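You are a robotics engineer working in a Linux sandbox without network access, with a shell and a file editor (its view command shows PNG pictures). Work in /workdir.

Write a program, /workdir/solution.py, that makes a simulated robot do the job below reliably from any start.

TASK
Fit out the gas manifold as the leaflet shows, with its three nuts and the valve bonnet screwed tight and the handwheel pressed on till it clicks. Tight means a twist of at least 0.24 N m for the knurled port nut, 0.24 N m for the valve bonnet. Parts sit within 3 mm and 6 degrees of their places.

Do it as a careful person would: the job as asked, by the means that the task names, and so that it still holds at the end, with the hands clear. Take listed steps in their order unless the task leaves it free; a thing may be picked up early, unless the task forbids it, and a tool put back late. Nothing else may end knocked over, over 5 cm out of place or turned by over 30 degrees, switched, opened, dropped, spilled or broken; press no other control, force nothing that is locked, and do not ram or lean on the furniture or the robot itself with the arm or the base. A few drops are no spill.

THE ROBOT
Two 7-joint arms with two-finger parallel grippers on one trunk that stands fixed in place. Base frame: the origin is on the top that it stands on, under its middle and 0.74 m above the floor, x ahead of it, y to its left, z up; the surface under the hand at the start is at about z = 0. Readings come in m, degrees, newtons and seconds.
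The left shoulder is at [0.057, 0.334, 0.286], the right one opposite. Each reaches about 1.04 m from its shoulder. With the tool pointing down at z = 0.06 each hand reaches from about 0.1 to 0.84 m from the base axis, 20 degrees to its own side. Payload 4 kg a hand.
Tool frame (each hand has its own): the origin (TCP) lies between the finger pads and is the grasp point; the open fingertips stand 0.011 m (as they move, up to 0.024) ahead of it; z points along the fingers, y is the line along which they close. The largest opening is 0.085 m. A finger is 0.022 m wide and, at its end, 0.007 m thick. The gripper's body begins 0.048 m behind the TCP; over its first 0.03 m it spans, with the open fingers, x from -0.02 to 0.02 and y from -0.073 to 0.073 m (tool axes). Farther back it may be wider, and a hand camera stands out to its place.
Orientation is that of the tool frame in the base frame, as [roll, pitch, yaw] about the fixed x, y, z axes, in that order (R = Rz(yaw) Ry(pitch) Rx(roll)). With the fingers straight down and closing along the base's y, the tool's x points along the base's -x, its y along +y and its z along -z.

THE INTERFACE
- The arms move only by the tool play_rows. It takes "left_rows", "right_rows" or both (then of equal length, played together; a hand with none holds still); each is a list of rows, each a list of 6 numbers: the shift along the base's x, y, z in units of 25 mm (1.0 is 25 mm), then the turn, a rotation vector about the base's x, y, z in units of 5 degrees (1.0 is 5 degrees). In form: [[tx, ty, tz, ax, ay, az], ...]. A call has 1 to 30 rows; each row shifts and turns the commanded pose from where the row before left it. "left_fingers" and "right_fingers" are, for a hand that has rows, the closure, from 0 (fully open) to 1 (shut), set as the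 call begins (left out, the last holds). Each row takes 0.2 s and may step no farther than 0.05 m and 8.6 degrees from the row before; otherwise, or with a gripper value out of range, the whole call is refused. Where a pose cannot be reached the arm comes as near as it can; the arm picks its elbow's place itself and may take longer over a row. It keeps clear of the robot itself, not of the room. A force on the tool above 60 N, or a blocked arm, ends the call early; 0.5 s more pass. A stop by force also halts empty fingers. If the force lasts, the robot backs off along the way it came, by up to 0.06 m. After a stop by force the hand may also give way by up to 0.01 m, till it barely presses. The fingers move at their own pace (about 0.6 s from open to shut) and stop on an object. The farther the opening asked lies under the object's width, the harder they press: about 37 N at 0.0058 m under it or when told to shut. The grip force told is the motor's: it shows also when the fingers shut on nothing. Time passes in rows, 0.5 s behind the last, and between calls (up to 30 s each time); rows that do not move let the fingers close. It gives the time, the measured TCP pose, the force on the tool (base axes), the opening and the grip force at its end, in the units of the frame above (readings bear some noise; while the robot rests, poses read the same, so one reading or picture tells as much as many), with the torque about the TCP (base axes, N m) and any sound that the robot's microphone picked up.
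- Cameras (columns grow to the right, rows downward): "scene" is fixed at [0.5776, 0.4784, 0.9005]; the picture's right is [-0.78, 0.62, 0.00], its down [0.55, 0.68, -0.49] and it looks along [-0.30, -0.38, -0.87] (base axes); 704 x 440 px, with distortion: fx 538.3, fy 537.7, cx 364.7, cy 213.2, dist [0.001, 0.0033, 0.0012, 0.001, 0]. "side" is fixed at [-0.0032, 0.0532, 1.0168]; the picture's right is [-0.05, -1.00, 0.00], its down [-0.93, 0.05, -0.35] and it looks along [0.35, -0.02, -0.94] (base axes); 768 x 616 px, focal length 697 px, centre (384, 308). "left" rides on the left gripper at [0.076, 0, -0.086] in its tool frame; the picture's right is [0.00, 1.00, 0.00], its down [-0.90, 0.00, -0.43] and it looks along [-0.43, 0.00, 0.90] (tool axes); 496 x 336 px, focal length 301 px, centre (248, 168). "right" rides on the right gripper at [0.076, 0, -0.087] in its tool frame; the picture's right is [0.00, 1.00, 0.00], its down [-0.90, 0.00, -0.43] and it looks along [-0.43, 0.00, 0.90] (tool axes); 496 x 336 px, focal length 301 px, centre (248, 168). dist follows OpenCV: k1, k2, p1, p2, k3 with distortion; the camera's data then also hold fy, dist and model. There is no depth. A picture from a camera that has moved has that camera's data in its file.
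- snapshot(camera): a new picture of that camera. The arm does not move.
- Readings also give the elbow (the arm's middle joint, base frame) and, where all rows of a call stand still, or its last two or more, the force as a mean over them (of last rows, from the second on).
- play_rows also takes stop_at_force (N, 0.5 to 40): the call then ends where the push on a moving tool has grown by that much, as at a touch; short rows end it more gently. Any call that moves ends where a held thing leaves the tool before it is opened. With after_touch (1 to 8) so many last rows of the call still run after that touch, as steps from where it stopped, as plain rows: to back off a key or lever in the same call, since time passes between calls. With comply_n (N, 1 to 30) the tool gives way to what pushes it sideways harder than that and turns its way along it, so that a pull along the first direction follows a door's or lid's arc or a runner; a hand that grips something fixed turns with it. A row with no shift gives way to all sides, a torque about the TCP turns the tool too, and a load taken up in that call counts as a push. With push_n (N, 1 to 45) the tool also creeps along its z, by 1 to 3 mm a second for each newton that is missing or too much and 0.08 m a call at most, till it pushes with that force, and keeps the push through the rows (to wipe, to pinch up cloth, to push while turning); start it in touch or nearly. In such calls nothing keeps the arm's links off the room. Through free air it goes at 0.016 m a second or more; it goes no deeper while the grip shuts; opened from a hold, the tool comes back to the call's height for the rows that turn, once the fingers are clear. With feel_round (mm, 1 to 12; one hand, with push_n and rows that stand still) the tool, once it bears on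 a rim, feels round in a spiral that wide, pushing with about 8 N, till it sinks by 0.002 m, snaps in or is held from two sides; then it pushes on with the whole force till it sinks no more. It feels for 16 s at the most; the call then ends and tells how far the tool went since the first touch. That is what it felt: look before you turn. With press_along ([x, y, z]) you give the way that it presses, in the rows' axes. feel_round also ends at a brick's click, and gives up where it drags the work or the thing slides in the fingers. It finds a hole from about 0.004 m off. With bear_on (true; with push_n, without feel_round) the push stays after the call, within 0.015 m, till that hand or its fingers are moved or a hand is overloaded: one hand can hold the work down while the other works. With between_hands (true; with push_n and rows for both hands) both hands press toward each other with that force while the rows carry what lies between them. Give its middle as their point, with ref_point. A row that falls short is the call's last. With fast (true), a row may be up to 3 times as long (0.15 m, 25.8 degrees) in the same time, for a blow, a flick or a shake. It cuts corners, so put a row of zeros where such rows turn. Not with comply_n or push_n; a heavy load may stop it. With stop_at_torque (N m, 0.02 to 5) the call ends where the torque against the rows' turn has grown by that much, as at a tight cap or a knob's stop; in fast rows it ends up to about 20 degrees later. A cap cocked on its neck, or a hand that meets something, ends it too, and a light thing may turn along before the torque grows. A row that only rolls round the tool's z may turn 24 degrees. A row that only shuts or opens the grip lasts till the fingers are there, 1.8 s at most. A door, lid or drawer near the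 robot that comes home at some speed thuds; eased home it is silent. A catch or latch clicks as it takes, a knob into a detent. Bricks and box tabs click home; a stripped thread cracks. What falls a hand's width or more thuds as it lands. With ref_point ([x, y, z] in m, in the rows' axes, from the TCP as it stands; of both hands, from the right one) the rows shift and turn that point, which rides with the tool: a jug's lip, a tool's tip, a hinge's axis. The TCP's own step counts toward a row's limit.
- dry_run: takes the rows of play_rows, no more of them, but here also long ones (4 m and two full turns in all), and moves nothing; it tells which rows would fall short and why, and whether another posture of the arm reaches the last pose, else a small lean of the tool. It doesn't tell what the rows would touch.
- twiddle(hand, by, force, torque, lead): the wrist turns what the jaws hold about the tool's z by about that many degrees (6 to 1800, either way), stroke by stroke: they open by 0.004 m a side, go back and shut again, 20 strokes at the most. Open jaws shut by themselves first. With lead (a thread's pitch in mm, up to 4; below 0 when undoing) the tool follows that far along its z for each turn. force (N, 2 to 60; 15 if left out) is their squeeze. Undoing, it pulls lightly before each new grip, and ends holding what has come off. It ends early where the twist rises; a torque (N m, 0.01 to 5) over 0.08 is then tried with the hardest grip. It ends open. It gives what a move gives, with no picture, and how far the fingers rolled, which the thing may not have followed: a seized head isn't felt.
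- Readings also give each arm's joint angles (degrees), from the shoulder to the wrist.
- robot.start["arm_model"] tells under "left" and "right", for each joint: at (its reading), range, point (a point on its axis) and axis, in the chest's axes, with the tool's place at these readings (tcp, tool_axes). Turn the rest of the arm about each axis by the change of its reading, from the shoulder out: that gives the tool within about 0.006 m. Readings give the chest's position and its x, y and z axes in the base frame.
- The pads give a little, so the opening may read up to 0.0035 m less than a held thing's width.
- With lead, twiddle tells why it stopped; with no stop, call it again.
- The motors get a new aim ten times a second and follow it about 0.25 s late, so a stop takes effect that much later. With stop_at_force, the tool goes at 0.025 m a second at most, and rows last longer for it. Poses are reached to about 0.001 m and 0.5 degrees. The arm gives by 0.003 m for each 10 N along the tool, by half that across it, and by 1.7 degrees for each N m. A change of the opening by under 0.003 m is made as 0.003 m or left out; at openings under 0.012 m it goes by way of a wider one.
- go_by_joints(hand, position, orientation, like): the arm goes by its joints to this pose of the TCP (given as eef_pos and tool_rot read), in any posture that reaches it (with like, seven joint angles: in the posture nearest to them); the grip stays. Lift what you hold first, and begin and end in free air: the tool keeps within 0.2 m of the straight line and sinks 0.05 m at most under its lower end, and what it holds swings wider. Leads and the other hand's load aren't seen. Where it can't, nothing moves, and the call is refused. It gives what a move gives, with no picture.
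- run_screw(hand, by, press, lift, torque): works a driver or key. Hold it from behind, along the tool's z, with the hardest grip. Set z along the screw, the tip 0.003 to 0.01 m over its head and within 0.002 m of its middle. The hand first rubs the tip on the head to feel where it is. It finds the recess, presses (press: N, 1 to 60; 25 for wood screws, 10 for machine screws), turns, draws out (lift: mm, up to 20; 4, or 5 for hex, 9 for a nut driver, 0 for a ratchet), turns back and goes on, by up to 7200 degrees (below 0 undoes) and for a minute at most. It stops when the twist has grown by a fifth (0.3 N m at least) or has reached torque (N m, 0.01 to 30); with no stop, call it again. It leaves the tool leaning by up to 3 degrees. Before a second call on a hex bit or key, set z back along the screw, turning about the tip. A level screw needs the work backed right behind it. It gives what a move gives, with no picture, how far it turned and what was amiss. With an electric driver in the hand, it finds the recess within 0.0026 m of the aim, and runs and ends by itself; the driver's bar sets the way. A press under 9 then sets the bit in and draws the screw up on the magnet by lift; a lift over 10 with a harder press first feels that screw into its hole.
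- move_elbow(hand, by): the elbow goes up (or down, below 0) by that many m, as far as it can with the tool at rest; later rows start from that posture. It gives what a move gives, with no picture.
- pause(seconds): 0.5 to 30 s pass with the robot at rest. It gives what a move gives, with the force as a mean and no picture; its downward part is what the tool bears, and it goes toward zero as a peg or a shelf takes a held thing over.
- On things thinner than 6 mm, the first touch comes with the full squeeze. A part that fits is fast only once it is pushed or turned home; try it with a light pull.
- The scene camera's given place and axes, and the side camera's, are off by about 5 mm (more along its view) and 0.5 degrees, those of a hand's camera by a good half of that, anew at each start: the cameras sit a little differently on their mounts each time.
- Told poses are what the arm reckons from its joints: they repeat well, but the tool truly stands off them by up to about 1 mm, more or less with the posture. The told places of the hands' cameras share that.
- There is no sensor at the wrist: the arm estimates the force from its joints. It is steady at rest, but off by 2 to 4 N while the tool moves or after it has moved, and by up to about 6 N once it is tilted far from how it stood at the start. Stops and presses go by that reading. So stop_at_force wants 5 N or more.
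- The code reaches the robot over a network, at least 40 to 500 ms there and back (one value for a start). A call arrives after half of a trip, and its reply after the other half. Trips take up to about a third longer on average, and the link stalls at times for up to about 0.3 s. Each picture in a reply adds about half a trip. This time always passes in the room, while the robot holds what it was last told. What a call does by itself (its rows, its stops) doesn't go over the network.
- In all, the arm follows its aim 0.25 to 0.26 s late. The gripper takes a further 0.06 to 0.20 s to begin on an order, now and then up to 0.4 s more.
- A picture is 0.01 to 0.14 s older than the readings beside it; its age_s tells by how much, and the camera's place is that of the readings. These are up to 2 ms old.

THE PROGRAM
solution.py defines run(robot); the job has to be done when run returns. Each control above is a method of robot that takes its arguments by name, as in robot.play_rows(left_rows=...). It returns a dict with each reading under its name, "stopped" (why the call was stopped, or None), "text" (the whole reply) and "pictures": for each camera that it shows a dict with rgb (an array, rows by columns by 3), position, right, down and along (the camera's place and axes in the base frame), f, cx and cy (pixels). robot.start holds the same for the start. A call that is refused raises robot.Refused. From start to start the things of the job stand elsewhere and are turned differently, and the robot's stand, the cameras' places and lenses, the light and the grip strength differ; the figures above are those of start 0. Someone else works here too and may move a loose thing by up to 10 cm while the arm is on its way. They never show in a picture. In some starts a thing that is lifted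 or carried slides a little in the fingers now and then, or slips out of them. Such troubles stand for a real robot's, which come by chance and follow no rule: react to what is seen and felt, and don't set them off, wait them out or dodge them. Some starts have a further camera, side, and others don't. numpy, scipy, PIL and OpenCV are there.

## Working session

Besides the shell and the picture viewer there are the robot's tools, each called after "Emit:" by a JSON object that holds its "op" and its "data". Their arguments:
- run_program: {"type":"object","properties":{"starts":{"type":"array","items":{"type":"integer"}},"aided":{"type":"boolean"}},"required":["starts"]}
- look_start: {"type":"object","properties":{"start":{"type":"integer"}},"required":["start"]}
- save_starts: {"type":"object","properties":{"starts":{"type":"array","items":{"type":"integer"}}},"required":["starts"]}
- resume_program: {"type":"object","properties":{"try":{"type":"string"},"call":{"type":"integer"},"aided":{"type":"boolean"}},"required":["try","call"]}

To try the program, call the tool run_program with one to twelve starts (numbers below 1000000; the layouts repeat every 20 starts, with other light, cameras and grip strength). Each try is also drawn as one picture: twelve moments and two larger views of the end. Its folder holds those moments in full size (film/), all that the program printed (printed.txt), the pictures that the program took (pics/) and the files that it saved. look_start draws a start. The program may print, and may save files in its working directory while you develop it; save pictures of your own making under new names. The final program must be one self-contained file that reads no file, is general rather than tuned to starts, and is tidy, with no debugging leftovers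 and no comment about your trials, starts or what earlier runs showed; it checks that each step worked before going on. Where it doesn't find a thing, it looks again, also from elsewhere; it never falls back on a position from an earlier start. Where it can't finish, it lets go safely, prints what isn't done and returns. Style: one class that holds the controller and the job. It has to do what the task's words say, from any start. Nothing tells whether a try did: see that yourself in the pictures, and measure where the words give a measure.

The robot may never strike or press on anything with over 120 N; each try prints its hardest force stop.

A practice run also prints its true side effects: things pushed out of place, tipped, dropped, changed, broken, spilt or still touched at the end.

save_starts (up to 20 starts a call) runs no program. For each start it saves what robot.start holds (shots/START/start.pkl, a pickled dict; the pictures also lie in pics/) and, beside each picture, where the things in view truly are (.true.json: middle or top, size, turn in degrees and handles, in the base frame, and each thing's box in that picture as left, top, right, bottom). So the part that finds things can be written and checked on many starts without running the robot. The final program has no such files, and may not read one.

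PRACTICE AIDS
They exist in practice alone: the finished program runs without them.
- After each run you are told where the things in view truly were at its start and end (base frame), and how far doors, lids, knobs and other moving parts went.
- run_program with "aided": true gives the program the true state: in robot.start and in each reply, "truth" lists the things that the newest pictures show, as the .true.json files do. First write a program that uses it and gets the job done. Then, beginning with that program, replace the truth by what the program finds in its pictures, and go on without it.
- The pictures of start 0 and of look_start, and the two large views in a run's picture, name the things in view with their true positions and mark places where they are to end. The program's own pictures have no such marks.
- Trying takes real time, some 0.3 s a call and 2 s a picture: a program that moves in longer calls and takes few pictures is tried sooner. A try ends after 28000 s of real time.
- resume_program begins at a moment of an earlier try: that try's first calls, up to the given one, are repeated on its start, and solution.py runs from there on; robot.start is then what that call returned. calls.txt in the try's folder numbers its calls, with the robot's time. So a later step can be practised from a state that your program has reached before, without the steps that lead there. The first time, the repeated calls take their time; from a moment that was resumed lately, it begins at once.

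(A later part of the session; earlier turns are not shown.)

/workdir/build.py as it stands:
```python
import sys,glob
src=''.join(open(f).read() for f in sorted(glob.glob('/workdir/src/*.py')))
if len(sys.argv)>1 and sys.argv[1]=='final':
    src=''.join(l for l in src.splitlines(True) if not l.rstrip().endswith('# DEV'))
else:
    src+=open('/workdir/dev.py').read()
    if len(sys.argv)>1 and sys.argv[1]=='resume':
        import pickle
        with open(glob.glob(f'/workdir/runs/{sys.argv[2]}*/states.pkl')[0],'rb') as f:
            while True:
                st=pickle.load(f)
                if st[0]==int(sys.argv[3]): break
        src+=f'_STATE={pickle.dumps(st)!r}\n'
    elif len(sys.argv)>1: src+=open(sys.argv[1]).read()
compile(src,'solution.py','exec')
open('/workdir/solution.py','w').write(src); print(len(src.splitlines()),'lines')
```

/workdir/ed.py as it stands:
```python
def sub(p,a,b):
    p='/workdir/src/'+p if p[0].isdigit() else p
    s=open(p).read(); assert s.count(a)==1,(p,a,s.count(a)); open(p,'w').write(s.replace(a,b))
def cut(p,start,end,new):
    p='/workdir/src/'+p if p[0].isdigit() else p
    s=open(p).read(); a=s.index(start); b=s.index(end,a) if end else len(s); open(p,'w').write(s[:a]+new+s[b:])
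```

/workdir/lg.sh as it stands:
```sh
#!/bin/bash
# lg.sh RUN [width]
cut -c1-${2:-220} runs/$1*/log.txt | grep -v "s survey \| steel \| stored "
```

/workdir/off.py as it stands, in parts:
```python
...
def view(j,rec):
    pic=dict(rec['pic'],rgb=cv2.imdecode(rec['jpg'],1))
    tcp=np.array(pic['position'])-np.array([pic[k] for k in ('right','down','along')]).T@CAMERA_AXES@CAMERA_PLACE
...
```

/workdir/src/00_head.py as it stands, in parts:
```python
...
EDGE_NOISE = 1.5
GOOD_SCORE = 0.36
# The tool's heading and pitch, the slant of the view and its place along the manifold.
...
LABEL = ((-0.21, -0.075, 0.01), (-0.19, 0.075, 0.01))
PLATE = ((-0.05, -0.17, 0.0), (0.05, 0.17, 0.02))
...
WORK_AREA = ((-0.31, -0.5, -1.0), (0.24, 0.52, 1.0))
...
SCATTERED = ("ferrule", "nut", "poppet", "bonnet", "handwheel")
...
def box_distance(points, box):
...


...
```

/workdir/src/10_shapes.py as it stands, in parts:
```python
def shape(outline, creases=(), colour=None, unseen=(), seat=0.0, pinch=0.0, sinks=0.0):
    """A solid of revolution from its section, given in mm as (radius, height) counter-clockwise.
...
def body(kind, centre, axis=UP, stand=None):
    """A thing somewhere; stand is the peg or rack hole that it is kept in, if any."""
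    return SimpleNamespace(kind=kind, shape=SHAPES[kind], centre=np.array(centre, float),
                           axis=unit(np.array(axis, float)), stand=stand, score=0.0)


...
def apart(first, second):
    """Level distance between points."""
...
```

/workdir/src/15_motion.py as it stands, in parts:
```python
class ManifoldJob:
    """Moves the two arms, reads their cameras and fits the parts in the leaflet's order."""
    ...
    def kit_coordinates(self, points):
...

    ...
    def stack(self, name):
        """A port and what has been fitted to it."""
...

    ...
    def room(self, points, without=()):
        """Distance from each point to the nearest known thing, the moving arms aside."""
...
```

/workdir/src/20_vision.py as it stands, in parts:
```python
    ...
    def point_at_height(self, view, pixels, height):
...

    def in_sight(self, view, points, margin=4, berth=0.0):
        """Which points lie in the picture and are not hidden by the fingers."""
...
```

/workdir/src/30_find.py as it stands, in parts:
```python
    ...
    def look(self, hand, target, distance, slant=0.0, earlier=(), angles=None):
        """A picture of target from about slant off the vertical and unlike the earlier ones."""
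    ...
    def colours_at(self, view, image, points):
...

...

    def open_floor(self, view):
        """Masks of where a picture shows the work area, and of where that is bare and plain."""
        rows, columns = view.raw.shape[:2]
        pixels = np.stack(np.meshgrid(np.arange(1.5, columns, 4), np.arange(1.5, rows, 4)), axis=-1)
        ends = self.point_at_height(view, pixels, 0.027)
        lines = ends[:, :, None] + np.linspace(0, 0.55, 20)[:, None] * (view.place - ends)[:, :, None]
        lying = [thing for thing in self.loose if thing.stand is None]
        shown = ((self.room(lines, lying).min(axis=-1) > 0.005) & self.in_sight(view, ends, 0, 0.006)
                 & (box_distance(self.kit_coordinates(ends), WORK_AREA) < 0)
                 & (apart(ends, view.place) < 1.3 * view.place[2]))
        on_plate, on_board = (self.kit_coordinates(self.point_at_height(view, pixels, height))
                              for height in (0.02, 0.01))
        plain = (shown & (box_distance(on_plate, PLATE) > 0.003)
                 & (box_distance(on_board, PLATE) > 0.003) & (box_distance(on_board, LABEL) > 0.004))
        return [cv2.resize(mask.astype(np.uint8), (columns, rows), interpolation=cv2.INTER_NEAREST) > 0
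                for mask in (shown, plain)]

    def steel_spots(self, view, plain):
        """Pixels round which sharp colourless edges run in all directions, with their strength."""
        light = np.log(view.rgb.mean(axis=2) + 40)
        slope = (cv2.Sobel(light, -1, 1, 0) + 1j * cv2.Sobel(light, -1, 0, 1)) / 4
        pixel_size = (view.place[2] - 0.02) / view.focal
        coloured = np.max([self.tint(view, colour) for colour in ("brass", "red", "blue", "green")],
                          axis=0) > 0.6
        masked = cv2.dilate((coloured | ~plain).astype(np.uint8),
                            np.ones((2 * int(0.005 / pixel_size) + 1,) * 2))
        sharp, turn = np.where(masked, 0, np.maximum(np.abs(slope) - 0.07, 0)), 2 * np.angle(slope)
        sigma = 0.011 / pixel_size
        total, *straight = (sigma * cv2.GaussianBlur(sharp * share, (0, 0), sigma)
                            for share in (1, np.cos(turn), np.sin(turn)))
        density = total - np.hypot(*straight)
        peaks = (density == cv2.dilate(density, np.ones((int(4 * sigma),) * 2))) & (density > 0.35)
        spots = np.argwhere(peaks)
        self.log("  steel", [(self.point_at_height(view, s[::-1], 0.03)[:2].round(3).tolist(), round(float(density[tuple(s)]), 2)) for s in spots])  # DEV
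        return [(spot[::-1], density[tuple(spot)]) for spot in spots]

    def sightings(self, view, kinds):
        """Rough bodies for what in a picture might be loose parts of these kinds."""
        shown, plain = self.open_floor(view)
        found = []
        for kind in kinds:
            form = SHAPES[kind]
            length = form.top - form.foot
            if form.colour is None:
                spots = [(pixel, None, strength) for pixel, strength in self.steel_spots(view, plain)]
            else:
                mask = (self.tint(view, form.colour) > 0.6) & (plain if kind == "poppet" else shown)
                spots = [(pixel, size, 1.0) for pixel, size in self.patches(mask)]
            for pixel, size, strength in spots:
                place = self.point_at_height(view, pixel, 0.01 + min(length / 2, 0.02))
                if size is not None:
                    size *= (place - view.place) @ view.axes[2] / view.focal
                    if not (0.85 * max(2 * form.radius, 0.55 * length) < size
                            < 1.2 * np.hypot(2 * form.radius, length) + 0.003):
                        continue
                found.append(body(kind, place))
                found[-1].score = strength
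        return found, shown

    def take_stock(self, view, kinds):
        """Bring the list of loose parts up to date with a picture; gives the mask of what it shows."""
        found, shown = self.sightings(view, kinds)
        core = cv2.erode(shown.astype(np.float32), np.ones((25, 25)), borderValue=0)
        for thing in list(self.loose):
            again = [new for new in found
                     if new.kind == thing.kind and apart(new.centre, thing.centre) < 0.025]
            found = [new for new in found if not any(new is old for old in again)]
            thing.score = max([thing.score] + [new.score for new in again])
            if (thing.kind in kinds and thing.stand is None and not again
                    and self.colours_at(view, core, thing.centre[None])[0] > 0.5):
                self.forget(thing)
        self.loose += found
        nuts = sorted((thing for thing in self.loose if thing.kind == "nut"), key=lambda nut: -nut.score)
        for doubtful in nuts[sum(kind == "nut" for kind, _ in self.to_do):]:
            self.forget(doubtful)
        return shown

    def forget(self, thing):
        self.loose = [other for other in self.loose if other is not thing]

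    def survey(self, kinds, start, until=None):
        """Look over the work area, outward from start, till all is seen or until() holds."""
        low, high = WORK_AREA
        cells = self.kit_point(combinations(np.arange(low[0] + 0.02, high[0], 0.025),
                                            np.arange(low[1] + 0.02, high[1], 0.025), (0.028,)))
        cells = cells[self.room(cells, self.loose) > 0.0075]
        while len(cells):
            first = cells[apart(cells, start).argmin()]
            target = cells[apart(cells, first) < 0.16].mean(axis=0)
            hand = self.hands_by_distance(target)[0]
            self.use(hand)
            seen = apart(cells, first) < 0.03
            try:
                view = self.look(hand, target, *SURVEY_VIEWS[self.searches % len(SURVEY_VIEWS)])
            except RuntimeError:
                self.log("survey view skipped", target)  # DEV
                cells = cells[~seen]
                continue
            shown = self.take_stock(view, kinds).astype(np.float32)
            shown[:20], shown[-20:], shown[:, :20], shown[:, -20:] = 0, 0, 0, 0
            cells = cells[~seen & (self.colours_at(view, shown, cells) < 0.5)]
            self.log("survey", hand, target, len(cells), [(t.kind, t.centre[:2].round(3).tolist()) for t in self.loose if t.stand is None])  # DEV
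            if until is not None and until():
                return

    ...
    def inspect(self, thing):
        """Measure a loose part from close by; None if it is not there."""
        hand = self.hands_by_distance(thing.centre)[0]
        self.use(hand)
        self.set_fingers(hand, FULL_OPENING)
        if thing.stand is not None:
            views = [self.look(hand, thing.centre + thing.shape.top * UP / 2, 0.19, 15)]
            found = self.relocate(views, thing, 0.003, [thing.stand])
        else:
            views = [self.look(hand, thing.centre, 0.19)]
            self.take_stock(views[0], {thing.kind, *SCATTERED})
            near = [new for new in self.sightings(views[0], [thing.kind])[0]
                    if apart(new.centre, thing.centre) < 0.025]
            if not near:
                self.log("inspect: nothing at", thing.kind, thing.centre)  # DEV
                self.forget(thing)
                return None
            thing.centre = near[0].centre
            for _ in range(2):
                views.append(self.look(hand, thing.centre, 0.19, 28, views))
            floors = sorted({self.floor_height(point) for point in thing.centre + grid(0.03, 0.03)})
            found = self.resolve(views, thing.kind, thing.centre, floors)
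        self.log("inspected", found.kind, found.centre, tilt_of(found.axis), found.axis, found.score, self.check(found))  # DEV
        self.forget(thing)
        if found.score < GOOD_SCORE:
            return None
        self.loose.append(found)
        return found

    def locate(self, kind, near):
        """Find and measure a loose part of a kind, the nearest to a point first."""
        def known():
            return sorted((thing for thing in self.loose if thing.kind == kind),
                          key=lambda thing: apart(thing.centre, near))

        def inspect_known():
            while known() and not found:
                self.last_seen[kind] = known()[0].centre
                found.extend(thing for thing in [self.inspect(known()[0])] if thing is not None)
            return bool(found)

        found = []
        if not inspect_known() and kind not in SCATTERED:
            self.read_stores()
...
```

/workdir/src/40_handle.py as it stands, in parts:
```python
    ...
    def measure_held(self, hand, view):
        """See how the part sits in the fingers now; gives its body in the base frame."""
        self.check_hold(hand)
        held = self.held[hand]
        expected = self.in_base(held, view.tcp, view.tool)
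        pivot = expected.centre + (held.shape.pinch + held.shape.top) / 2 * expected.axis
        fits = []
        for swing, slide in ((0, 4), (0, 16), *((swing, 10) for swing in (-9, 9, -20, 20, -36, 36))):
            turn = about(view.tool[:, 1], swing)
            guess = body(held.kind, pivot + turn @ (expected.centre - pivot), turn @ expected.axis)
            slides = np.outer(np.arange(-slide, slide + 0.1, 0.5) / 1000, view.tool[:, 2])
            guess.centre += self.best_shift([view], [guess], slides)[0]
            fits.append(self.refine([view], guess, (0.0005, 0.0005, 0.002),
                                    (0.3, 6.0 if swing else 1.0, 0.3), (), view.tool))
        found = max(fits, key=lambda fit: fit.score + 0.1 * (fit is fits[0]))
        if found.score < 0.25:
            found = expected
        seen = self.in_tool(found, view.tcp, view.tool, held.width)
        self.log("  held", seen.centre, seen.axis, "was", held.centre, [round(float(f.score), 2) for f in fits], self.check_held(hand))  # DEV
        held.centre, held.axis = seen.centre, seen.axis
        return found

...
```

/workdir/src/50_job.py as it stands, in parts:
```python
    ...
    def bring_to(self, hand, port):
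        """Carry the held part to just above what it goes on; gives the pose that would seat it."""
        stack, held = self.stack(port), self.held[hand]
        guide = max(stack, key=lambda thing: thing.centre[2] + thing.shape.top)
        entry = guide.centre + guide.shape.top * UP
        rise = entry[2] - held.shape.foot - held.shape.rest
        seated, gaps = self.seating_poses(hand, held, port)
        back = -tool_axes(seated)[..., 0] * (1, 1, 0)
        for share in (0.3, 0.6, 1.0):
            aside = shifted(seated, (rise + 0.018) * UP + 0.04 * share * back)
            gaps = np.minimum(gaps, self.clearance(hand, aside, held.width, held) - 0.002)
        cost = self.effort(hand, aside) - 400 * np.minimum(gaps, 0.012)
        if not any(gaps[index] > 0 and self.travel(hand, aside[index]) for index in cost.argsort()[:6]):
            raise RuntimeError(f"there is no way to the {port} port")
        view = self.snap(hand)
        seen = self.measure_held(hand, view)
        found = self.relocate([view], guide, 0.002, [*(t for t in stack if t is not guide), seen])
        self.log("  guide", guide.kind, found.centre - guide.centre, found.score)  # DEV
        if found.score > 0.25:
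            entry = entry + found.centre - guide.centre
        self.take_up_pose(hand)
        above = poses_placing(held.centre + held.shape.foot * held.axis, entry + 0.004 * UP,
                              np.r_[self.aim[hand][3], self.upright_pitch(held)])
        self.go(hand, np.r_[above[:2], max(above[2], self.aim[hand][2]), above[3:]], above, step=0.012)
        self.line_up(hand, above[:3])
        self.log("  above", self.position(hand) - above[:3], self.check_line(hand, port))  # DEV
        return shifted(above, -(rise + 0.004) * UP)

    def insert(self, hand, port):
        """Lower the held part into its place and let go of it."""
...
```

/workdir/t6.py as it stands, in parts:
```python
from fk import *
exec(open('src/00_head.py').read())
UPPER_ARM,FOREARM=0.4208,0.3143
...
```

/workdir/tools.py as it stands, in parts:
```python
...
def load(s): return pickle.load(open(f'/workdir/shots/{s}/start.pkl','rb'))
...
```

```bash
cd /workdir; cat > tmp/e1.py <<'EOF'
import sys; sys.path.insert(0,'/workdir')
from ed import *
cut('30_find.py','    def open_floor(self, view):','    def steel_spots','''    def open_floor(self, view):
        """Masks of where a picture shows the work area: all of it, less the plate, less the label."""
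        rows, columns = view.raw.shape[:2]
        pixels = np.stack(np.meshgrid(np.arange(1.5, columns, 4), np.arange(1.5, rows, 4)), axis=-1)
        ends = self.point_at_height(view, pixels, 0.027)
        lines = ends[:, :, None] + np.linspace(0, 0.55, 20)[:, None] * (view.place - ends)[:, :, None]
        lying = [thing for thing in self.loose if thing.stand is None]
        shown = ((self.room(lines, lying).min(axis=-1) > 0.005) & self.in_sight(view, ends, 0, 0.006)
                 & (box_distance(self.kit_coordinates(ends), WORK_AREA) < 0)
                 & (apart(ends, view.place) < 1.3 * view.place[2]))
        on_plate, on_board = (self.kit_coordinates(self.point_at_height(view, pixels, height))
                              for height in (0.02, 0.01))
        plain = shown & (np.minimum(box_distance(on_plate, PLATE), box_distance(on_board, PLATE)) > 0.003)
        return [cv2.resize(mask.astype(np.uint8), (columns, rows), interpolation=cv2.INTER_NEAREST) > 0
                for mask in (shown, plain, plain & (box_distance(on_board, LABEL) > 0.004))]

''')
sub('30_find.py','shown, plain = self.open_floor(view)','shown, plain, not_blue = self.open_floor(view)')
sub('30_find.py','(plain if kind == "poppet" else shown)','(not_blue if kind == "poppet" else shown)')
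cut('30_find.py','    def take_stock(self, view, kinds):','    def forget','''    def take_stock(self, view, kinds):
        """Bring the list of loose parts up to date with a picture.

        Gives what was sighted in it and the mask of what it shows.
        """
        sighted, shown = self.sightings(view, kinds)
        core = cv2.erode(shown.astype(np.float32), np.ones((25, 25)), borderValue=0)
        fresh = sighted
        for thing in self.loose:
            again = [new for new in sighted
                     if new.kind == thing.kind and apart(new.centre, thing.centre) < 0.025]
            fresh = [new for new in fresh if not any(new is old for old in again)]
            if again:
                thing.score, thing.missed = max(thing.score, again[0].score), 0
            elif thing.kind in kinds and thing.stand is None:
                thing.missed += self.colours_at(view, core, thing.centre[None])[0] > 0.5
        self.loose = [thing for thing in self.loose if thing.missed < 2] + fresh
        nuts = sorted(self.known("nut"), key=lambda nut: -nut.score)
        spare_nuts = nuts[sum(kind == "nut" for kind, _ in self.to_do):]
        for thing in spare_nuts + self.known("ferrule"):
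            glints = [bonnet for bonnet in self.known("bonnet") if apart(bonnet.centre, thing.centre) < 0.023]
            if glints or thing.score < 0.8 and thing.kind == "nut":
                self.forget(thing)
        return sighted, shown

    def known(self, kind):
        return [thing for thing in self.loose if thing.kind == kind]

''')
sub('30_find.py','self.take_stock(view, kinds).astype','self.take_stock(view, kinds)[1].astype')
sub('30_find.py','''            views = [self.look(hand, thing.centre, 0.19)]
            self.take_stock(views[0], {thing.kind, *SCATTERED})
            near = [new for new in self.sightings(views[0], [thing.kind])[0]
                    if apart(new.centre, thing.centre) < 0.025]
            if not near:
                self.log("inspect: nothing at", thing.kind, thing.centre)  # DEV
                self.forget(thing)
                return None
            thing.centre = near[0].centre
            for _ in range(2):
                views.append(self.look(hand, thing.centre, 0.19, 28, views))
''','''            views, places = [], []
            for slant in (0, 28, 28):
                views.append(self.look(hand, thing.centre, 0.19, slant, views))
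                sighted = self.take_stock(views[-1], {thing.kind, *SCATTERED})[0]
                places += [new.centre for new in sighted
                           if new.kind == thing.kind and apart(new.centre, thing.centre) < 0.025]
                if places:
                    thing.centre = np.median(places, axis=0)
                elif slant:
                    self.log("inspect: nothing at", thing.kind, thing.centre)  # DEV
                    self.forget(thing)
                    return None
''')
sub('30_find.py','''        if found.score < GOOD_SCORE:
            return None
        self.loose.append(found)
''','''        if found.score < (GOOD_SCORE if thing.stand is None else FAIR_SCORE):
            return None
        self.loose = [other for other in self.loose
                      if apart(other.centre, found.centre) > found.shape.radius + 0.002] + [found]
''')
sub('30_find.py','''        def known():
            return sorted((thing for thing in self.loose if thing.kind == kind),
                          key=lambda thing: apart(thing.centre, near))

        def inspect_known():
            while known() and not found:
                self.last_seen[kind] = known()[0].centre
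                found.extend(thing for thing in [self.inspect(known()[0])] if thing is not None)
            return bool(found)
''','''        def inspect_known():
            for _ in range(4):
                if self.known(kind) and not found:
                    nearest = min(self.known(kind), key=lambda thing: apart(thing.centre, near))
                    self.last_seen[kind] = nearest.centre
                    found.extend(filter(None, [self.inspect(nearest)]))
            return bool(found)
''')
sub('00_head.py','GOOD_SCORE = 0.36','GOOD_SCORE, FAIR_SCORE = 0.36, 0.25')
sub('10_shapes.py','stand=stand, score=0.0)','stand=stand, score=0.0, missed=0)')
sub('40_handle.py','if found.score < 0.25:','if found.score < FAIR_SCORE:')
sub('50_job.py','if found.score > 0.25:','if found.score > FAIR_SCORE:')
EOF
python tmp/e1.py && python build.py; grep -n "shots" tools.py | head; python - <<'EOF'
import json,glob
for s in range(20):
    T={}
    for f in glob.glob(f'/workdir/shots/{s}/pics/*.true.json'):
        d=json.load(open(f)); 
        for t in (d if isinstance(d,list) else d.get('things',d)):
            T[(t['name'],tuple(t['centre']))]=t
    print(s,[(k[0].split()[-1][:6],k[1],t.get('tilt')) for k,t in T.items() if any(w in k[0] for w in ('poppet','manifold'))])
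EOF
```

```text
1679 lines
2:def load(s): return pickle.load(open(f'/workdir/shots/{s}/start.pkl','rb'))
5:    for f in glob.glob(f'/workdir/shots/{s}/pics/*.true.json'):
0 [('poppet', (0.331, -0.313, 0.024), 0), ('manifo', (0.415, 0.03, 0.054), 0)]
1 [('poppet', (0.5, -0.264, 0.024), 0)]
2 [('poppet', (0.446, -0.357, 0.024), 0)]
3 [('poppet', (0.479, -0.276, 0.024), 0)]
4 [('poppet', (0.352, -0.274, 0.024), 0)]
5 [('poppet', (0.362, -0.312, 0.024), 0)]
6 [('poppet', (0.529, -0.35, 0.024), 0)]
7 [('poppet', (0.334, -0.418, 0.024), 0), ('leafle', (0.64, -0.12, 0.133), 0)]
8 [('poppet', (0.333, -0.229, 0.024), 0)]
9 [('poppet', (0.526, -0.27, 0.024), 0), ('manifo', (0.415, -0.02, 0.054), 0)]
10 [('poppet', (0.481, -0.42, 0.024), 0)]
11 [('poppet', (0.534, -0.358, 0.024), 0), ('manifo', (0.415, 0.03, 0.054), 0)]
12 [('poppet', (0.467, -0.347, 0.024), 0), ('manifo', (0.415, 0.03, 0.054), 0)]
13 [('poppet', (0.366, -0.239, 0.024), 0), ('manifo', (0.365, 0.03, 0.054), 0)]
14 [('poppet', (0.276, -0.451, 0.024), 0)]
15 [('poppet', (0.406, -0.262, 0.024), 0), ('manifo', (0.415, -0.02, 0.054), 0)]
16 [('poppet', (0.398, -0.308, 0.024), 0)]
17 [('poppet', (0.499, -0.325, 0.007), 90)]
18 [('poppet', (0.477, -0.369, 0.014), 0), ('manifo', (0.415, 0.03, 0.054), 0)]
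19 [('poppet', (0.286, -0.356, 0.024), 0)]
```

```bash
cd /workdir; cat > x3.py <<'EOF'
_inventory = ManifoldJob.take_inventory
def _short(self):
    _inventory(self)
    self.to_do = [("poppet", "VENT"), ("bonnet", "VENT"), ("handwheel", "VENT"), ("nut", "BLANK"), ("nut", "PROBE"), ("nut", "GAS")]
ManifoldJob.take_inventory = _short
EOF
python build.py x3.py
```

```text
1684 lines
```

Emit:
{"op": "run_program", "data": {"starts": [7,17,18], "aided": true}}

```text
start 7: the program ran to its end; ended at 729 s after 356 calls; force stops 0; side effects: none; picture: runs/018_start7/film.png
truly, at the start (base frame, m): seal ring middle [0.36, 0.22, 0.021], turned -90.0 degrees; brass ferrule middle [0.293, 0.249, 0.017], turned 78.0 degrees; copper inlet pipe middle [0.46, 0.118, 0.049], turned -90.0 degrees; seal ring middle [0.36, 0.165, 0.021], turned -90.0 degrees; brass ferrule middle [0.309, 0.197, 0.017], turned 16.0 degrees; ceramic probe tube middle [0.46, 0.222, 0.049], turned -90.0 degrees; seal ring middle [0.36, 0.11, 0.021], turned -90.0 degrees; brass ferrule middle [0.244, -0.032, 0.017], turned -71.0 degrees; blanking rod middle [0.46, 0.17, 0.049], turned -90.0 degrees; valve poppet middle [0.334, -0.418, 0.024], turned 69.0 degrees; knurled port nut middle [0.225, -0.212, 0.022], turned -17.0 degrees; knurled port nut middle [0.217, -0.436, 0.022], turned -90.0 degrees; knurled port nut middle [0.265, -0.082, 0.022], turned 133.0 degrees; valve bonnet middle [0.594, -0.404, 0.015], turned -16.0 degrees; valve handwheel middle [0.5, -0.483, 0.019], turned 159.0 degrees; manifold leaflet middle [0.64, -0.12, 0.133], turned -90.0 degrees
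truly, at the end (base frame, m): seal ring middle [0.36, 0.22, 0.021], turned -90.0 degrees; brass ferrule middle [0.293, 0.249, 0.017], turned 78.0 degrees; copper inlet pipe middle [0.46, 0.118, 0.049], turned -90.0 degrees; seal ring middle [0.36, 0.165, 0.021], turned -90.0 degrees; brass ferrule middle [0.309, 0.197, 0.017], turned 16.0 degrees; ceramic probe tube middle [0.46, 0.222, 0.049], turned -90.0 degrees; seal ring middle [0.36, 0.11, 0.021], turned -90.0 degrees; brass ferrule middle [0.319, -0.052, 0.017], turned -69.0 degrees; blanking rod middle [0.46, 0.17, 0.049], turned -90.0 degrees; valve poppet middle [0.413, -0.24, 0.095], turned 89.0 degrees; knurled port nut middle [0.225, -0.212, 0.022], turned -17.0 degrees; knurled port nut middle [0.217, -0.436, 0.022], turned -90.0 degrees; knurled port nut middle [0.414, -0.16, 0.102], turned 118.0 degrees; valve bonnet middle [0.413, -0.24, 0.11], turned 2.0 degrees; valve handwheel middle [0.413, -0.24, 0.128], turned -166.0 degrees; gas manifold middle [0.414, -0.12, 0.054], turned -90.0 degrees
Stopped: there is no way to the nut.
Not done: nut at PROBE, nut at GAS

start 17: the program ran to its end; ended at 418 s after 231 calls; force stops 0; side effects: none; picture: runs/018_start17/film.png
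truly, at the start (base frame, m): seal ring middle [0.31, 0.37, 0.021], turned -90.0 degrees; brass ferrule middle [0.204, 0.198, 0.017], turned -157.0 degrees; copper inlet pipe middle [0.41, 0.268, 0.049], turned -90.0 degrees; seal ring middle [0.31, 0.315, 0.021], turned -90.0 degrees; brass ferrule middle [0.156, 0.406, 0.017], turned 130.0 degrees; ceramic probe tube middle [0.41, 0.372, 0.049], turned -90.0 degrees; seal ring middle [0.31, 0.26, 0.021], turned -90.0 degrees; brass ferrule middle [0.161, 0.319, 0.017], turned -24.0 degrees; blanking rod middle [0.41, 0.32, 0.049], turned -90.0 degrees; valve poppet middle [0.499, -0.325, 0.007], turned -90.0 degrees; knurled port nut middle [0.142, -0.282, 0.018], turned 116.0 degrees; knurled port nut middle [0.193, 0.092, 0.022], turned -117.0 degrees; knurled port nut middle [0.134, -0.088, 0.012], turned -130.0 degrees; valve bonnet middle [0.386, -0.348, 0.031], turned -118.0 degrees; valve handwheel middle [0.303, -0.214, 0.019], turned 119.0 degrees; wool carton middle [0.634, -0.07, 0.495], turned -93.0 degrees
truly, at the end (base frame, m): seal ring middle [0.31, 0.37, 0.021], turned -90.0 degrees; brass ferrule middle [0.204, 0.198, 0.017], turned -157.0 degrees; copper inlet pipe middle [0.41, 0.268, 0.049], turned -90.0 degrees; seal ring middle [0.31, 0.315, 0.021], turned -90.0 degrees; brass ferrule middle [0.156, 0.406, 0.017], turned 130.0 degrees; ceramic probe tube middle [0.41, 0.372, 0.049], turned -90.0 degrees; seal ring middle [0.31, 0.26, 0.021], turned -90.0 degrees; brass ferrule middle [0.161, 0.319, 0.017], turned -24.0 degrees; blanking rod middle [0.41, 0.32, 0.049], turned -90.0 degrees; valve poppet middle [0.508, -0.191, 0.007], turned 59.0 degrees; knurled port nut middle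 [0.142, -0.282, 0.018], turned 116.0 degrees; knurled port nut middle [0.193, 0.092, 0.022], turned -117.0 degrees; knurled port nut middle [0.134, -0.088, 0.012], turned -130.0 degrees; valve bonnet middle [0.386, -0.348, 0.031], turned -118.0 degrees; valve handwheel middle [0.303, -0.213, 0.019], turned 119.0 degrees; tape carton middle [0.634, 0.29, 0.49], turned -88.0 degrees
Stopped: no grasp was found for the poppet.
Not done: poppet at VENT, bonnet at VENT, handwheel at VENT, nut at BLANK, nut at PROBE, nut at GAS

start 18: the program ran to its end; ended at 970 s after 466 calls; force stops 0; side effects: none; picture: runs/018_start18/film.png
truly, at the start (base frame, m): seal ring middle [0.36, 0.37, 0.021], turned -90.0 degrees; brass ferrule middle [0.19, 0.388, 0.007], turned 2.0 degrees; copper inlet pipe middle [0.46, 0.268, 0.049], turned -90.0 degrees; seal ring middle [0.36, 0.315, 0.021], turned -90.0 degrees; brass ferrule middle [0.276, 0.058, 0.017], turned 54.0 degrees; ceramic probe tube middle [0.46, 0.372, 0.049], turned -90.0 degrees; seal ring middle [0.36, 0.26, 0.021], turned -90.0 degrees; brass ferrule middle [0.297, 0.371, 0.017], turned 63.0 degrees; blanking rod middle [0.46, 0.32, 0.049], turned -90.0 degrees; valve poppet middle [0.477, -0.369, 0.014], turned 149.0 degrees; knurled port nut middle [0.216, 0.106, 0.022], turned 67.0 degrees; knurled port nut middle [0.292, 0.186, 0.022], turned 116.0 degrees; knurled port nut middle [0.19, -0.003, 0.017], turned 64.0 degrees; valve bonnet middle [0.38, -0.248, 0.031], turned 164.0 degrees; valve handwheel middle [0.547, -0.288, 0.011], turned 119.0 degrees; gas manifold middle [0.415, 0.03, 0.054], turned -90.0 degrees
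truly, at the end (base frame, m): seal ring middle [0.36, 0.37, 0.021], turned -91.0 degrees; brass ferrule middle [0.19, 0.388, 0.007], turned 2.0 degrees; copper inlet pipe middle [0.46, 0.268, 0.049], turned -90.0 degrees; seal ring middle [0.36, 0.315, 0.021], turned -90.0 degrees; brass ferrule middle [0.276, 0.058, 0.017], turned 54.0 degrees; ceramic probe tube middle [0.46, 0.372, 0.049], turned -90.0 degrees; seal ring middle [0.36, 0.26, 0.021], turned -90.0 degrees; brass ferrule middle [0.297, 0.371, 0.017], turned 63.0 degrees; blanking rod middle [0.46, 0.32, 0.049], turned -90.0 degrees; valve poppet middle [0.413, -0.09, 0.095], turned -176.0 degrees; knurled port nut middle [0.415, 0.07, 0.102], turned 97.0 degrees; knurled port nut middle [0.414, -0.01, 0.102], turned 157.0 degrees; knurled port nut middle [0.415, 0.15, 0.102], turned 30.0 degrees; valve bonnet middle [0.414, -0.09, 0.11], turned 163.0 degrees; valve handwheel middle [0.414, -0.09, 0.128], turned 131.0 degrees; gas manifold middle [0.414, 0.03, 0.054], turned -90.0 degrees
The manifold is fitted out.
```

```bash
cd /workdir; ./lg.sh 018_start7 250 | grep -v "elbow\|resolve" | awk '$3+0>130' | cut -c1-250
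```

```text
71 p30 152s STEP ('poppet', 'VENT')
78 p33 165s inspected poppet [ 0.3342 -0.4183 0.0234] 0.0001 [-0. 0. 1.] 0.6241 | TRUE [0.334, -0.418, 0.024] tilt 0 err [ 0.2 -0.3 -0.6]
78 p33 165s grasp right [ 0.3342 -0.4183 0.0526 250. 0. ] 0.0 5.1326e-05
81 p34 170s  last look [-0.0004 -0.0005 -0. ] 0.5313 [ 0. -0.0002 0.0008]
84 p34 176s  gripped 0.0141 [ 0.0006 -0.0003 -0.0003]
85 p34 177s  lifted [0.0001 0. 0.0289] | TRUE held [ 0.001 -0. 0.0283] tilt 1 age 0
87 p35 180s  held [-0.0004 -0.0001 0.0305] [ 0.0184 -0.0007 -0.9998] was [0.0001 0. 0.0289] [0.53, 0.53, 0.55, 0.34, 0.33, 0.29, 0.33, 0.2] | TRUE held [ 0.0018 -0. 0.0285] tilt 1 age 0
87 p35 180s  guide vent [0.0003 0.0002 0. ] 0.5578
88 p35 183s  above [0.0002 0.0005 0.0004] | TRUE [0.415, -0.238, 0.117] tilt 2 yaw 89.0 age 0
89 p35 185s  play short right [ 0.4149 -0.2398 0.1236 -89.9002 1.0562] [ 0.4149 -0.2405 0.1387] True [] [31.9, 21.7, 24.6, 117.0, -14.5, 43.7, 91.6]
89 p35 185s  down 0.0126 [1.4, -0.2, 0.6] | TRUE [0.415, -0.239, 0.11] tilt 2 yaw 89.0 age 0
90 p35 189s  feel stopped in row 3 (right hand): it sank and bears again, or is held from two side
91 p35 190s  felt -0.0020 | TRUE [0.415, -0.24, 0.095] tilt 1 yaw 89.0 age 0
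98 p37 200s verify poppet VENT [ 0.0006 0.0001 -0.0006] 1.6287 0.8111 | TRUE [0.415, -0.24, 0.096] tilt 0 err [ 0.2 0.3 -1.1]
98 p37 200s STEP ('bonnet', 'VENT')
105 p40 213s inspected bonnet [ 0.5931 -0.4048 0.0165] 128.0438 [ 0.5597 0.554 -0.6163] 0.4946 | TRUE [0.594, -0.404, 0.015] tilt 127 err [-0.9 -0.8 1.5]
105 p40 213s set upright right [ 0.586 -0.4118 0.0381 44.7096 -10. ] 0.0355 -45 10.975
109 p41 228s  last look [ 0.0002 -0.0008 0.0001] 0.6058 [-0.0003 0.0008 -0.0013]
112 p41 235s  gripped 0.036 [-0.0004 0.0007 0.001 ]
113 p41 236s  lifted [-0.0057 0. 0.024 ] | TRUE held [-0.0068 0.0009 0.0255] tilt 127 age 0
115 p42 240s  held [-0.0063 0.0004 0.0237] [-0.6628 -0.002 0.7488] was [-0.0057 0. 0.024 ] [0.43, 0.43, 0.4, 0.47, 0.24, 0.36, 0.17, 0.19] | TRUE held [-0.008 0.0004 0.0257] tilt 92 age 0
126 p45 263s inspected bonnet [ 0.4988 -0.3958 0.0284] 89.2436 [-0.5274 0.8495 0.0132] 0.4010 | TRUE [0.498, -0.396, 0.028] tilt 90 err [0.8 0.2 0.4]
126 p45 263s set upright right [ 0.4985 -0.3954 0.045 121.8347 30. ] 0.0355 -50 2.6254
129 p46 271s  last look [-0.0006 0.0002 0. ] 0.5169 [-0.0005 0.0004 0.0005]
132 p46 277s  gripped 0.036 [ 0.0002 0. -0.0002]
133 p46 279s  lifted [-0.0078 0. 0.0144] | TRUE held [-0.0084 -0.0005 0.0146] tilt 90 age 0
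136 p47 284s  held [-0.008 0. 0.0136] [-0.8532 -0.0065 -0.5216] was [-0.0078 0. 0.0144] [0.56, 0.56, 0.52, 0.23, 0.18, 0.19, 0.27, 0.21] | TRUE held [-0.009 -0.0006 0.0144] tilt 10 age 0
146 p50 303s inspected bonnet [ 0.4956 -0.4033 0.0309] 0.0005 [-0. -0. 1.] 0.5379 | TRUE [0.495, -0.403, 0.031] tilt 0 err [ 0.6 -0.3 -0.1]
146 p50 303s grasp right [ 0.4956 -0.4033 0.0382 70. 0. ] 0.0 0.0005
149 p51 311s  last look [ 0.0001 -0.0003 -0. ] 0.5458 [-0.0003 0.0005 0.0004]
152 p51 317s  gripped 0.0355 [ 0.0004 -0.0004 0. ]
153 p51 319s  lifted [-0.0002 0. 0.0073] | TRUE held [-0.0005 0.0002 0.007 ] tilt 0 age 0
155 p52 323s  held [-0.0004 -0.0002 0.0073] [ 0.0164 0.0032 -0.9999] was [-0.0002 0. 0.0073] [0.49, 0.49, 0.41, 0.45, 0.28, 0.19, 0.18, 0.19] | TRUE held [-0.0004 0.0003 0.0074] tilt 1 age 0
155 p52 323s  guide poppet [ 0.0009 -0.0001 0. ] 0.7365
156 p52 327s  above [-0.0001 -0. -0.0002] | TRUE [0.415, -0.24, 0.133] tilt 1 yaw 23.0 age 0
157 p52 329s  play short right [ 0.4153 -0.2402 0.1199 105. 0.9424] [ 0.4154 -0.2398 0.122 ] True [] [17.1, 23.1, 2.8, 117.0, -0.1, 40.0, -89.4]
157 p52 329s  down 0.0002 [2.7, -0.8, 1.7] | TRUE [0.415, -0.24, 0.115] tilt 0 yaw 23.0 age 0
170 p52 358s  stroke [ 0.4148 -0.2401 0.1154] [-0.7, -4.8, 0.9] 0.12 16.3 [64.5, 48.2, 81.8, 119.3, -54.4, 65.2, -82.4] | TRUE [0.414, -0.24, 0.114] tilt 0 yaw 103.0 age 0
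175 p52 372s  stroke [ 0.4148 -0.2399 0.1139] [-2.6, -0.2, 2.0] 0.21 17.8 [64.6, 49.3, 82.7, 119.6, -55.5, 66.1, -81.4] | TRUE [0.414, -0.24, 0.112] tilt 0 yaw -177.0 age 0
180 p52 385s  stroke [ 0.415 -0.2397 0.1137] [1.3, -3.3, -1.1] 0.19 17.2 [64.9, 50.5, 84.0, 119.4, -56.2, 67.4, -80.5] | TRUE [0.414, -0.24, 0.111] tilt 0 yaw -94.0 age 0
185 p52 398s  stroke [ 0.4157 -0.2382 0.1133] [-1.9, -0.3, 0.7] 0.26 17.7 [64.7, 50.2, 83.5, 119.4, -56.3, 67.2, -80.2] | TRUE [0.414, -0.24, 0.11] tilt 0 yaw 7.0 age 0
200 p52 418s  tighten [0.11, -0.04, 0.17] [0.46, 0.59, 0.41, 0.44, 0.45, 0.45, 0.35, 0.59] | TRUE [0.414, -0.24, 0.11] tilt 0 yaw 2.0 age 0
207 p54 428s verify bonnet VENT [-0.0004 -0.0001 -0.0002] 0.7564 0.5794 | TRUE [0.414, -0.24, 0.11] tilt 0 err [ 0.2 0.1 -0.2]
207 p54 428s STEP ('handwheel', 'VENT')
215 p57 442s inspected handwheel [ 0.5008 -0.4828 0.0191] 0.0002 [-0. -0. 1.] 0.6519 | TRUE [0.5, -0.483, 0.019] tilt 0 err [0.8 0.2 0.1]
215 p57 442s grasp right [ 0.5008 -0.4828 0.0367 70. 0. ] 0.0 0.0001
219 p58 450s  last look [-0.0001 -0.0003 0. ] 0.7102 [ 0. 0.0002 -0.0006]
222 p58 456s  gripped 0.0419 [-0. 0.0005 0.0005]
223 p58 458s  lifted [0.0005 0. 0.0181] | TRUE held [-0.0004 0.0002 0.0175] tilt 1 age 0
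225 p59 462s  held [ 0.0005 -0.0002 0.0184] [ 0.0117 0.0003 -0.9999] was [0.0005 0. 0.0181] [0.58, 0.58, 0.55, 0.58, 0.54, 0.55, 0.53, 0.17] | TRUE held [0.0002 0.0005 0.0182] tilt 1 age 0
225 p59 462s  guide bonnet [-0.0001 -0.0003 0. ] 0.6334
227 p59 466s  above [0.0001 0.0003 0. ] | TRUE [0.414, -0.24, 0.144] tilt 1 yaw -166.0 age 0
228 p59 468s  play short right [ 0.4142 -0.2392 0.1443 105. 0.6689] [ 0.4142 -0.2392 0.1562] True [] [21.0, 19.1, 8.1, 114.7, -2.9, 46.3, -86.3]
228 p59 468s  down 0.0098 [1.2, 0.0, 0.8] | TRUE [0.414, -0.24, 0.138] tilt 1 yaw -166.0 age 0
236 p61 480s verify handwheel VENT [-0.0003 -0.0002 -0.0005] 1.5444 0.6376 | TRUE [0.414, -0.24, 0.128] tilt 0 err [ 0.3 -0. -0.5]
236 p61 480s STEP ('nut', 'BLANK')
243 p64 493s inspected nut [ 0.2652 -0.0812 0.022 ] 2.5670e-05 [0. 0. 1.] 0.6810 | TRUE [0.265, -0.082, 0.022] tilt 0 err [0.2 0.8 0. ]
243 p64 493s grasp right [ 0.2652 -0.0812 0.0373 150. 0. ] 0.0 2.8073e-06
246 p65 500s  last look [-0.0001 -0.0002 0. ] 0.6882 [-0.0008 -0.0005 -0.0004]
249 p65 506s  gripped 0.036 [0.0002 0.0004 0.0003]
250 p65 508s  lifted [0. 0. 0.0156] | TRUE held [0.0006 0. 0.0159] tilt 0 age 0
252 p66 510s  held [ 0.0002 -0.0001 0.0151] [ 0.0257 -0.0005 -0.9997] was [0. 0. 0.0156] [0.56, 0.56, 0.52, 0.55, 0.29, 0.39, 0.3, 0.33] | TRUE held [-0.0001 0.0006 0.016 ] tilt 1 age 0
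252 p66 510s  guide port [-0. -0.0002 0. ] 0.5719
254 p66 514s  above [ 0.0001 -0.0003 -0.0006] | TRUE [0.415, -0.161, 0.113] tilt 1 yaw 118.0 age 0
255 p66 516s  down -3.5861e-05 [0.4, -2.4, 4.9] | TRUE [0.414, -0.16, 0.106] tilt 0 yaw 118.0 age 0
268 p66 546s  stroke [ 0.4144 -0.16 0.1139] [3.4, -0.5, 0.6] 0.08 17.5 [73.6, 51.0, 80.8, 114.5, -55.9, 68.1, -83.8] | TRUE [0.414, -0.16, 0.105] tilt 0 yaw -162.0 age 0
273 p66 560s  stroke [ 0.4147 -0.1596 0.1123] [0.3, 1.1, 0.3] -0.07 17.5 [74.0, 53.3, 83.2, 114.6, -57.8, 70.4, -81.8] | TRUE [0.414, -0.16, 0.104] tilt 0 yaw -81.0 age 0
278 p66 575s  stroke [ 0.4145 -0.1601 0.1112] [1.4, -2.9, 2.0] 0.17 16.8 [73.7, 52.0, 81.4, 114.6, -56.7, 68.7, -83.1] | TRUE [0.414, -0.16, 0.103] tilt 0 yaw -1.0 age 0
286 p66 592s  stroke [ 0.4145 -0.1594 0.1111] [2.8, 3.2, -0.4] 0.27 17.8 [73.6, 51.8, 81.1, 114.6, -56.7, 68.5, -82.9] | TRUE [0.414, -0.16, 0.102] tilt 0 yaw 119.0 age 0
302 p66 614s  tighten [0.24, 0.08, 0.14] [0.5, 0.47, 0.5, 0.55, 0.38, 0.51, 0.44, 0.53] | TRUE [0.414, -0.16, 0.102] tilt 0 yaw 118.0 age 0
309 p68 624s verify nut BLANK [-0.0005 0.0002 -0.0006] 1.2895 0.6694 | TRUE [0.414, -0.16, 0.102] tilt 0 err [ 0.2 0.4 -0.6]
309 p68 624s STEP ('nut', 'PROBE')
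316 p71 637s inspected nut [ 0.2252 -0.2114 0.0221] 0.0003 [ 0. -0. 1.] 0.6232 | TRUE [0.225, -0.212, 0.022] tilt 0 err [0.2 0.6 0.1]
316 p71 637s grasp left [ 0.2252 -0.2114 0.0373 320. 0. ] 0.0 0.0003
317 p71 644s wound right [-18.0239 1.3529 -21.2 -0.532 5.4 0.1792 -5.8761]
318 p71 646s ready right [ 0.3897 -0.4001 0.2094 -50.2002 -0.1 ] [-11.8, 10.9, 0.3, 114.1, 0.1, 55.1, 141.9]
319 p71 648s TROUBLE there is no way to the nut
326 p74 660s inspected nut [ 0.2249 -0.2118 0.0223] 0.0003 [-0. 0. 1.] 0.6393 | TRUE [0.225, -0.212, 0.022] tilt 0 err [-0.1 0.2 0.3]
326 p74 660s grasp left [ 0.2249 -0.2118 0.0375 330. 0. ] 0.0 0.0002
328 p74 668s TROUBLE there is no way to the nut
335 p77 679s inspected nut [ 0.225 -0.212 0.0222] 0.0002 [-0. -0. 1.] 0.6341 | TRUE [0.225, -0.212, 0.022] tilt 0 err [-0. 0. 0.2]
335 p77 679s grasp left [ 0.225 -0.212 0.0375 330. 0. ] 0.0 0.0001
337 p77 687s TROUBLE there is no way to the nut
344 p80 699s inspected nut [ 0.225 -0.212 0.0222] 0.0002 [-0. -0. 1.] 0.6408 | TRUE [0.225, -0.212, 0.022] tilt 0 err [-0. -0. 0.2]
344 p80 699s grasp left [ 0.225 -0.212 0.0375 330. 0. ] 0.0 0.0001
345 p80 706s wound right [18.4761 0.0529 21.9 0.568 -4.6 0.2792 5.4239]
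346 p80 708s ready right [ 0.3898 -0.4003 0.2102 -50.2005 -0.1 ] [-11.4, 10.8, 0.6, 113.9, 0.2, 55.3, 141.7]
347 p80 709s TROUBLE there is no way to the nut
354 p83 721s inspected nut [ 0.225 -0.212 0.0222] 0.0002 [-0. -0. 1.] 0.6560 | TRUE [0.225, -0.212, 0.022] tilt 0 err [-0. -0. 0.2]
354 p83 721s grasp left [ 0.225 -0.212 0.0375 330. 0. ] 0.0 0.0001
356 p83 729s TROUBLE there is no way to the nut
356 p83 729s END cpu 66.3921
```

```bash
cd /workdir; ./lg.sh 018_start17 250 | grep -v "elbow" | awk '$3+0>130' | cut -c1-250 | head -50
```

```text
63 p28 137s STEP ('poppet', 'VENT')
70 p31 147s  resolve poppet [(4, 0.29), (74, 0.64), (97, 0.64), (83, 0.64), (70, 0.64), (72, 0.55), (82, 0.59)]
70 p31 147s inspected poppet [ 0.4981 -0.325 0.0082] 82.7977 [0.9921 0.0108 0.1254] 0.6426 | TRUE [0.499, -0.325, 0.007] tilt 90 err [-0.9 0. 1.2]
70 p31 147s set upright right [ 0.4963 -0.325 0.0288 180.6247 5. ] 0.0138 0 9.8904
74 p32 157s  last look [0.0001 0.0002 0. ] 0.6328 [ 0.0001 -0.0005 -0.0009]
77 p32 163s  gripped 0.014 [-0.0006 0.0007 0.0001]
78 p32 165s  lifted [0.0006 0. 0.0208] | TRUE held [0.0007 0.0001 0.0217] tilt 90 age 0
80 p33 167s  held [ 0.0004 -0.0004 0.0218] [ 0.9994 -0.0021 -0.0342] was [0.0006 0. 0.0208] [0.73, 0.73, 0.78, 0.7, 0.55, 0.68, 0.56, 0.48] | TRUE held [0.0012 0.0002 0.0218] tilt 96 age 0
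90 p36 180s  resolve poppet [(4, 0.35), (87, 0.72), (93, 0.72), (87, 0.72), (68, 0.44), (93, 0.72), (93, 0.72)]
90 p36 180s inspected poppet [ 0.4444 -0.2498 0.0176] 87.2181 [0.9311 0.3616 0.0485] 0.7205 | TRUE [0.445, -0.25, 0.017] tilt 90 err [-0.6 0.2 0.6]
90 p36 180s set upright right [ 0.4444 -0.2497 0.0383 201.2248 0. ] 0.0138 0 9.6289
93 p37 184s  last look [-0. -0. -0.] 0.7690 [0.0001 0.0004 0.0006]
96 p37 190s  gripped 0.0136 [-0.0004 -0.0001 -0.0004]
97 p37 191s  lifted [0.0004 0. 0.0203] | TRUE held [0.0005 0.0006 0.0214] tilt 90 age 0
99 p38 193s  held [ 0. -0.0004 0.021 ] [ 0.9986 -0.0031 -0.0524] was [0.0004 0. 0.0203] [0.77, 0.77, 0.76, 0.65, 0.5, 0.52, 0.48, 0.48] | TRUE held [0.0009 0.0003 0.0211] tilt 90 age 0
109 p41 206s  resolve poppet [(4, 0.3), (87, 0.7), (93, 0.71), (87, 0.7), (62, 0.43), (93, 0.71), (88, 0.7)]
109 p41 206s inspected poppet [ 0.4447 -0.2504 0.0177] 87.3048 [0.934 0.3543 0.047 ] 0.7088 | TRUE [0.445, -0.251, 0.017] tilt 90 err [-0.3 0.6 0.7]
109 p41 206s set upright right [ 0.4447 -0.2504 0.0383 200.7729 0. ] 0.0138 0 9.6270
112 p42 210s  last look [-0.0001 0.0001 -0. ] 0.7526 [-0. -0.0005 0.0005]
115 p42 216s  gripped 0.0136 [-0.0003 -0.0004 -0.0003]
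116 p42 217s  lifted [0.0004 0. 0.0203] | TRUE held [0.0007 0.0003 0.0214] tilt 90 age 0
118 p43 218s  held [ 0. -0.0003 0.0215] [ 0.9987 -0.0012 -0.051 ] was [0.0004 0. 0.0203] [0.77, 0.77, 0.76, 0.65, 0.5, 0.54, 0.49, 0.48] | TRUE held [0.0008 0.0008 0.0212] tilt 90 age 0
128 p46 232s  resolve poppet [(5, 0.35), (87, 0.71), (93, 0.7), (87, 0.71), (58, 0.42), (93, 0.7), (93, 0.7)]
128 p46 232s inspected poppet [ 0.4447 -0.2503 0.0172] 87.3088 [0.9379 0.3436 0.047 ] 0.7075 | TRUE [0.445, -0.251, 0.017] tilt 90 err [-0.3 0.7 0.2]
128 p46 232s set upright right [ 0.4447 -0.2502 0.0379 200.1219 0. ] 0.0138 0 9.6701
131 p47 237s  last look [ 0. 0.0003 -0. ] 0.7622 [-0. 0.0002 -0.0004]
134 p47 243s  gripped 0.0136 [-0. -0.0007 0.0003]
135 p47 244s  lifted [0.0002 0. 0.021 ] | TRUE held [0.0008 0.0009 0.0216] tilt 90 age 0
137 p48 246s  held [-0.0001 -0.0005 0.0211] [ 0.9987 -0. -0.0503] was [0.0002 0. 0.021 ] [0.78, 0.78, 0.77, 0.69, 0.51, 0.55, 0.49, 0.48] | TRUE held [0.0011 0.001 0.0206] tilt 90 age 0
147 p51 259s  resolve poppet [(5, 0.35), (87, 0.71), (94, 0.71), (87, 0.71), (60, 0.43), (94, 0.7), (94, 0.71)]
147 p51 259s inspected poppet [ 0.4445 -0.2501 0.0175] 86.6596 [0.9338 0.3531 0.0583] 0.7136 | TRUE [0.445, -0.251, 0.017] tilt 90 err [-0.5 0.9 0.5]
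147 p51 259s set upright right [ 0.4445 -0.2501 0.0376 110.7161 0. ] 0.0260 0 9.6402
151 p52 268s  last look [0.0009 0.0001 0. ] 0.7381 [-0.0009 0.0005 0.0004]
154 p52 273s  gripped 0.0268 [-0.0002 -0.0003 0.0005]
155 p52 274s  lifted [-0.0002 0. 0.0207] | TRUE held [ 0.001 -0.0006 0.0205] tilt 90 age 0
157 p53 276s  held [-0.0003 -0.0008 0.0201] [ 0.0039 -0.9983 -0.0573] was [-0.0002 0. 0.0207] [0.77, 0.77, 0.78, 0.75, 0.78, 0.73, 0.81, 0.7] | TRUE held [0.0007 0.0002 0.0203] tilt 90 age 0
160 p53 281s TROUBLE the poppet could not be stood upright
167 p56 292s  resolve poppet [(6, 0.38), (92, 0.7), (89, 0.69), (88, 0.7), (86, 0.67), (94, 0.67), (86, 0.67)]
167 p56 292s inspected poppet [ 0.4451 -0.2495 0.0175] 88.4084 [-0.8608 -0.5081 0.0278] 0.6961 | TRUE [0.445, -0.25, 0.017] tilt 90 err [0.1 0.5 0.5]
167 p56 292s set upright right [ 0.445 -0.2495 0.0382 -149.4494 0. ] 0.0138 0 9.6412
170 p57 302s  last look [-0.0003 0.0004 -0. ] 0.6798 [ 0.0005 -0.0008 -0.0001]
173 p57 308s  gripped 0.0136 [-0.0006 0.0001 0.0001]
174 p57 310s  lifted [0.0005 0. 0.0208] | TRUE held [0.0003 0.0008 0.0213] tilt 90 age 0
176 p58 311s  held [ 0.0001 -0.0002 0.0197] [-1. 0.0002 -0.0071] was [0.0005 0. 0.0208] [0.57, 0.57, 0.53, 0.65, 0.45, 0.6, 0.4, 0.38] | TRUE held [-0. 0.0011 0.021 ] tilt 90 age 0
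186 p61 325s  resolve poppet [(7, 0.34), (93, 0.7), (87, 0.7), (87, 0.7), (93, 0.7), (93, 0.7), (87, 0.7)]
186 p61 325s inspected poppet [ 0.444 -0.2513 0.0175] 87.0181 [0.761 0.6466 0.052 ] 0.7049 | TRUE [0.445, -0.252, 0.017] tilt 90 err [-1. 0.7 0.5]
186 p61 325s set upright right [ 0.4381 -0.2563 0.0387 40.355 -20. ] 0.0138 60 6.2791
189 p62 335s  last look [-0.0006 -0.0015 -0. ] 0.6345 [ 0.0016 -0.0003 0.0012]
192 p62 340s  gripped 0.0136 [-0.0005 0.0001 -0.0012]
193 p62 342s  lifted [-0.0007 0. 0.0216] | TRUE held [-0.002 -0.0004 0.0224] tilt 90 age 0
```

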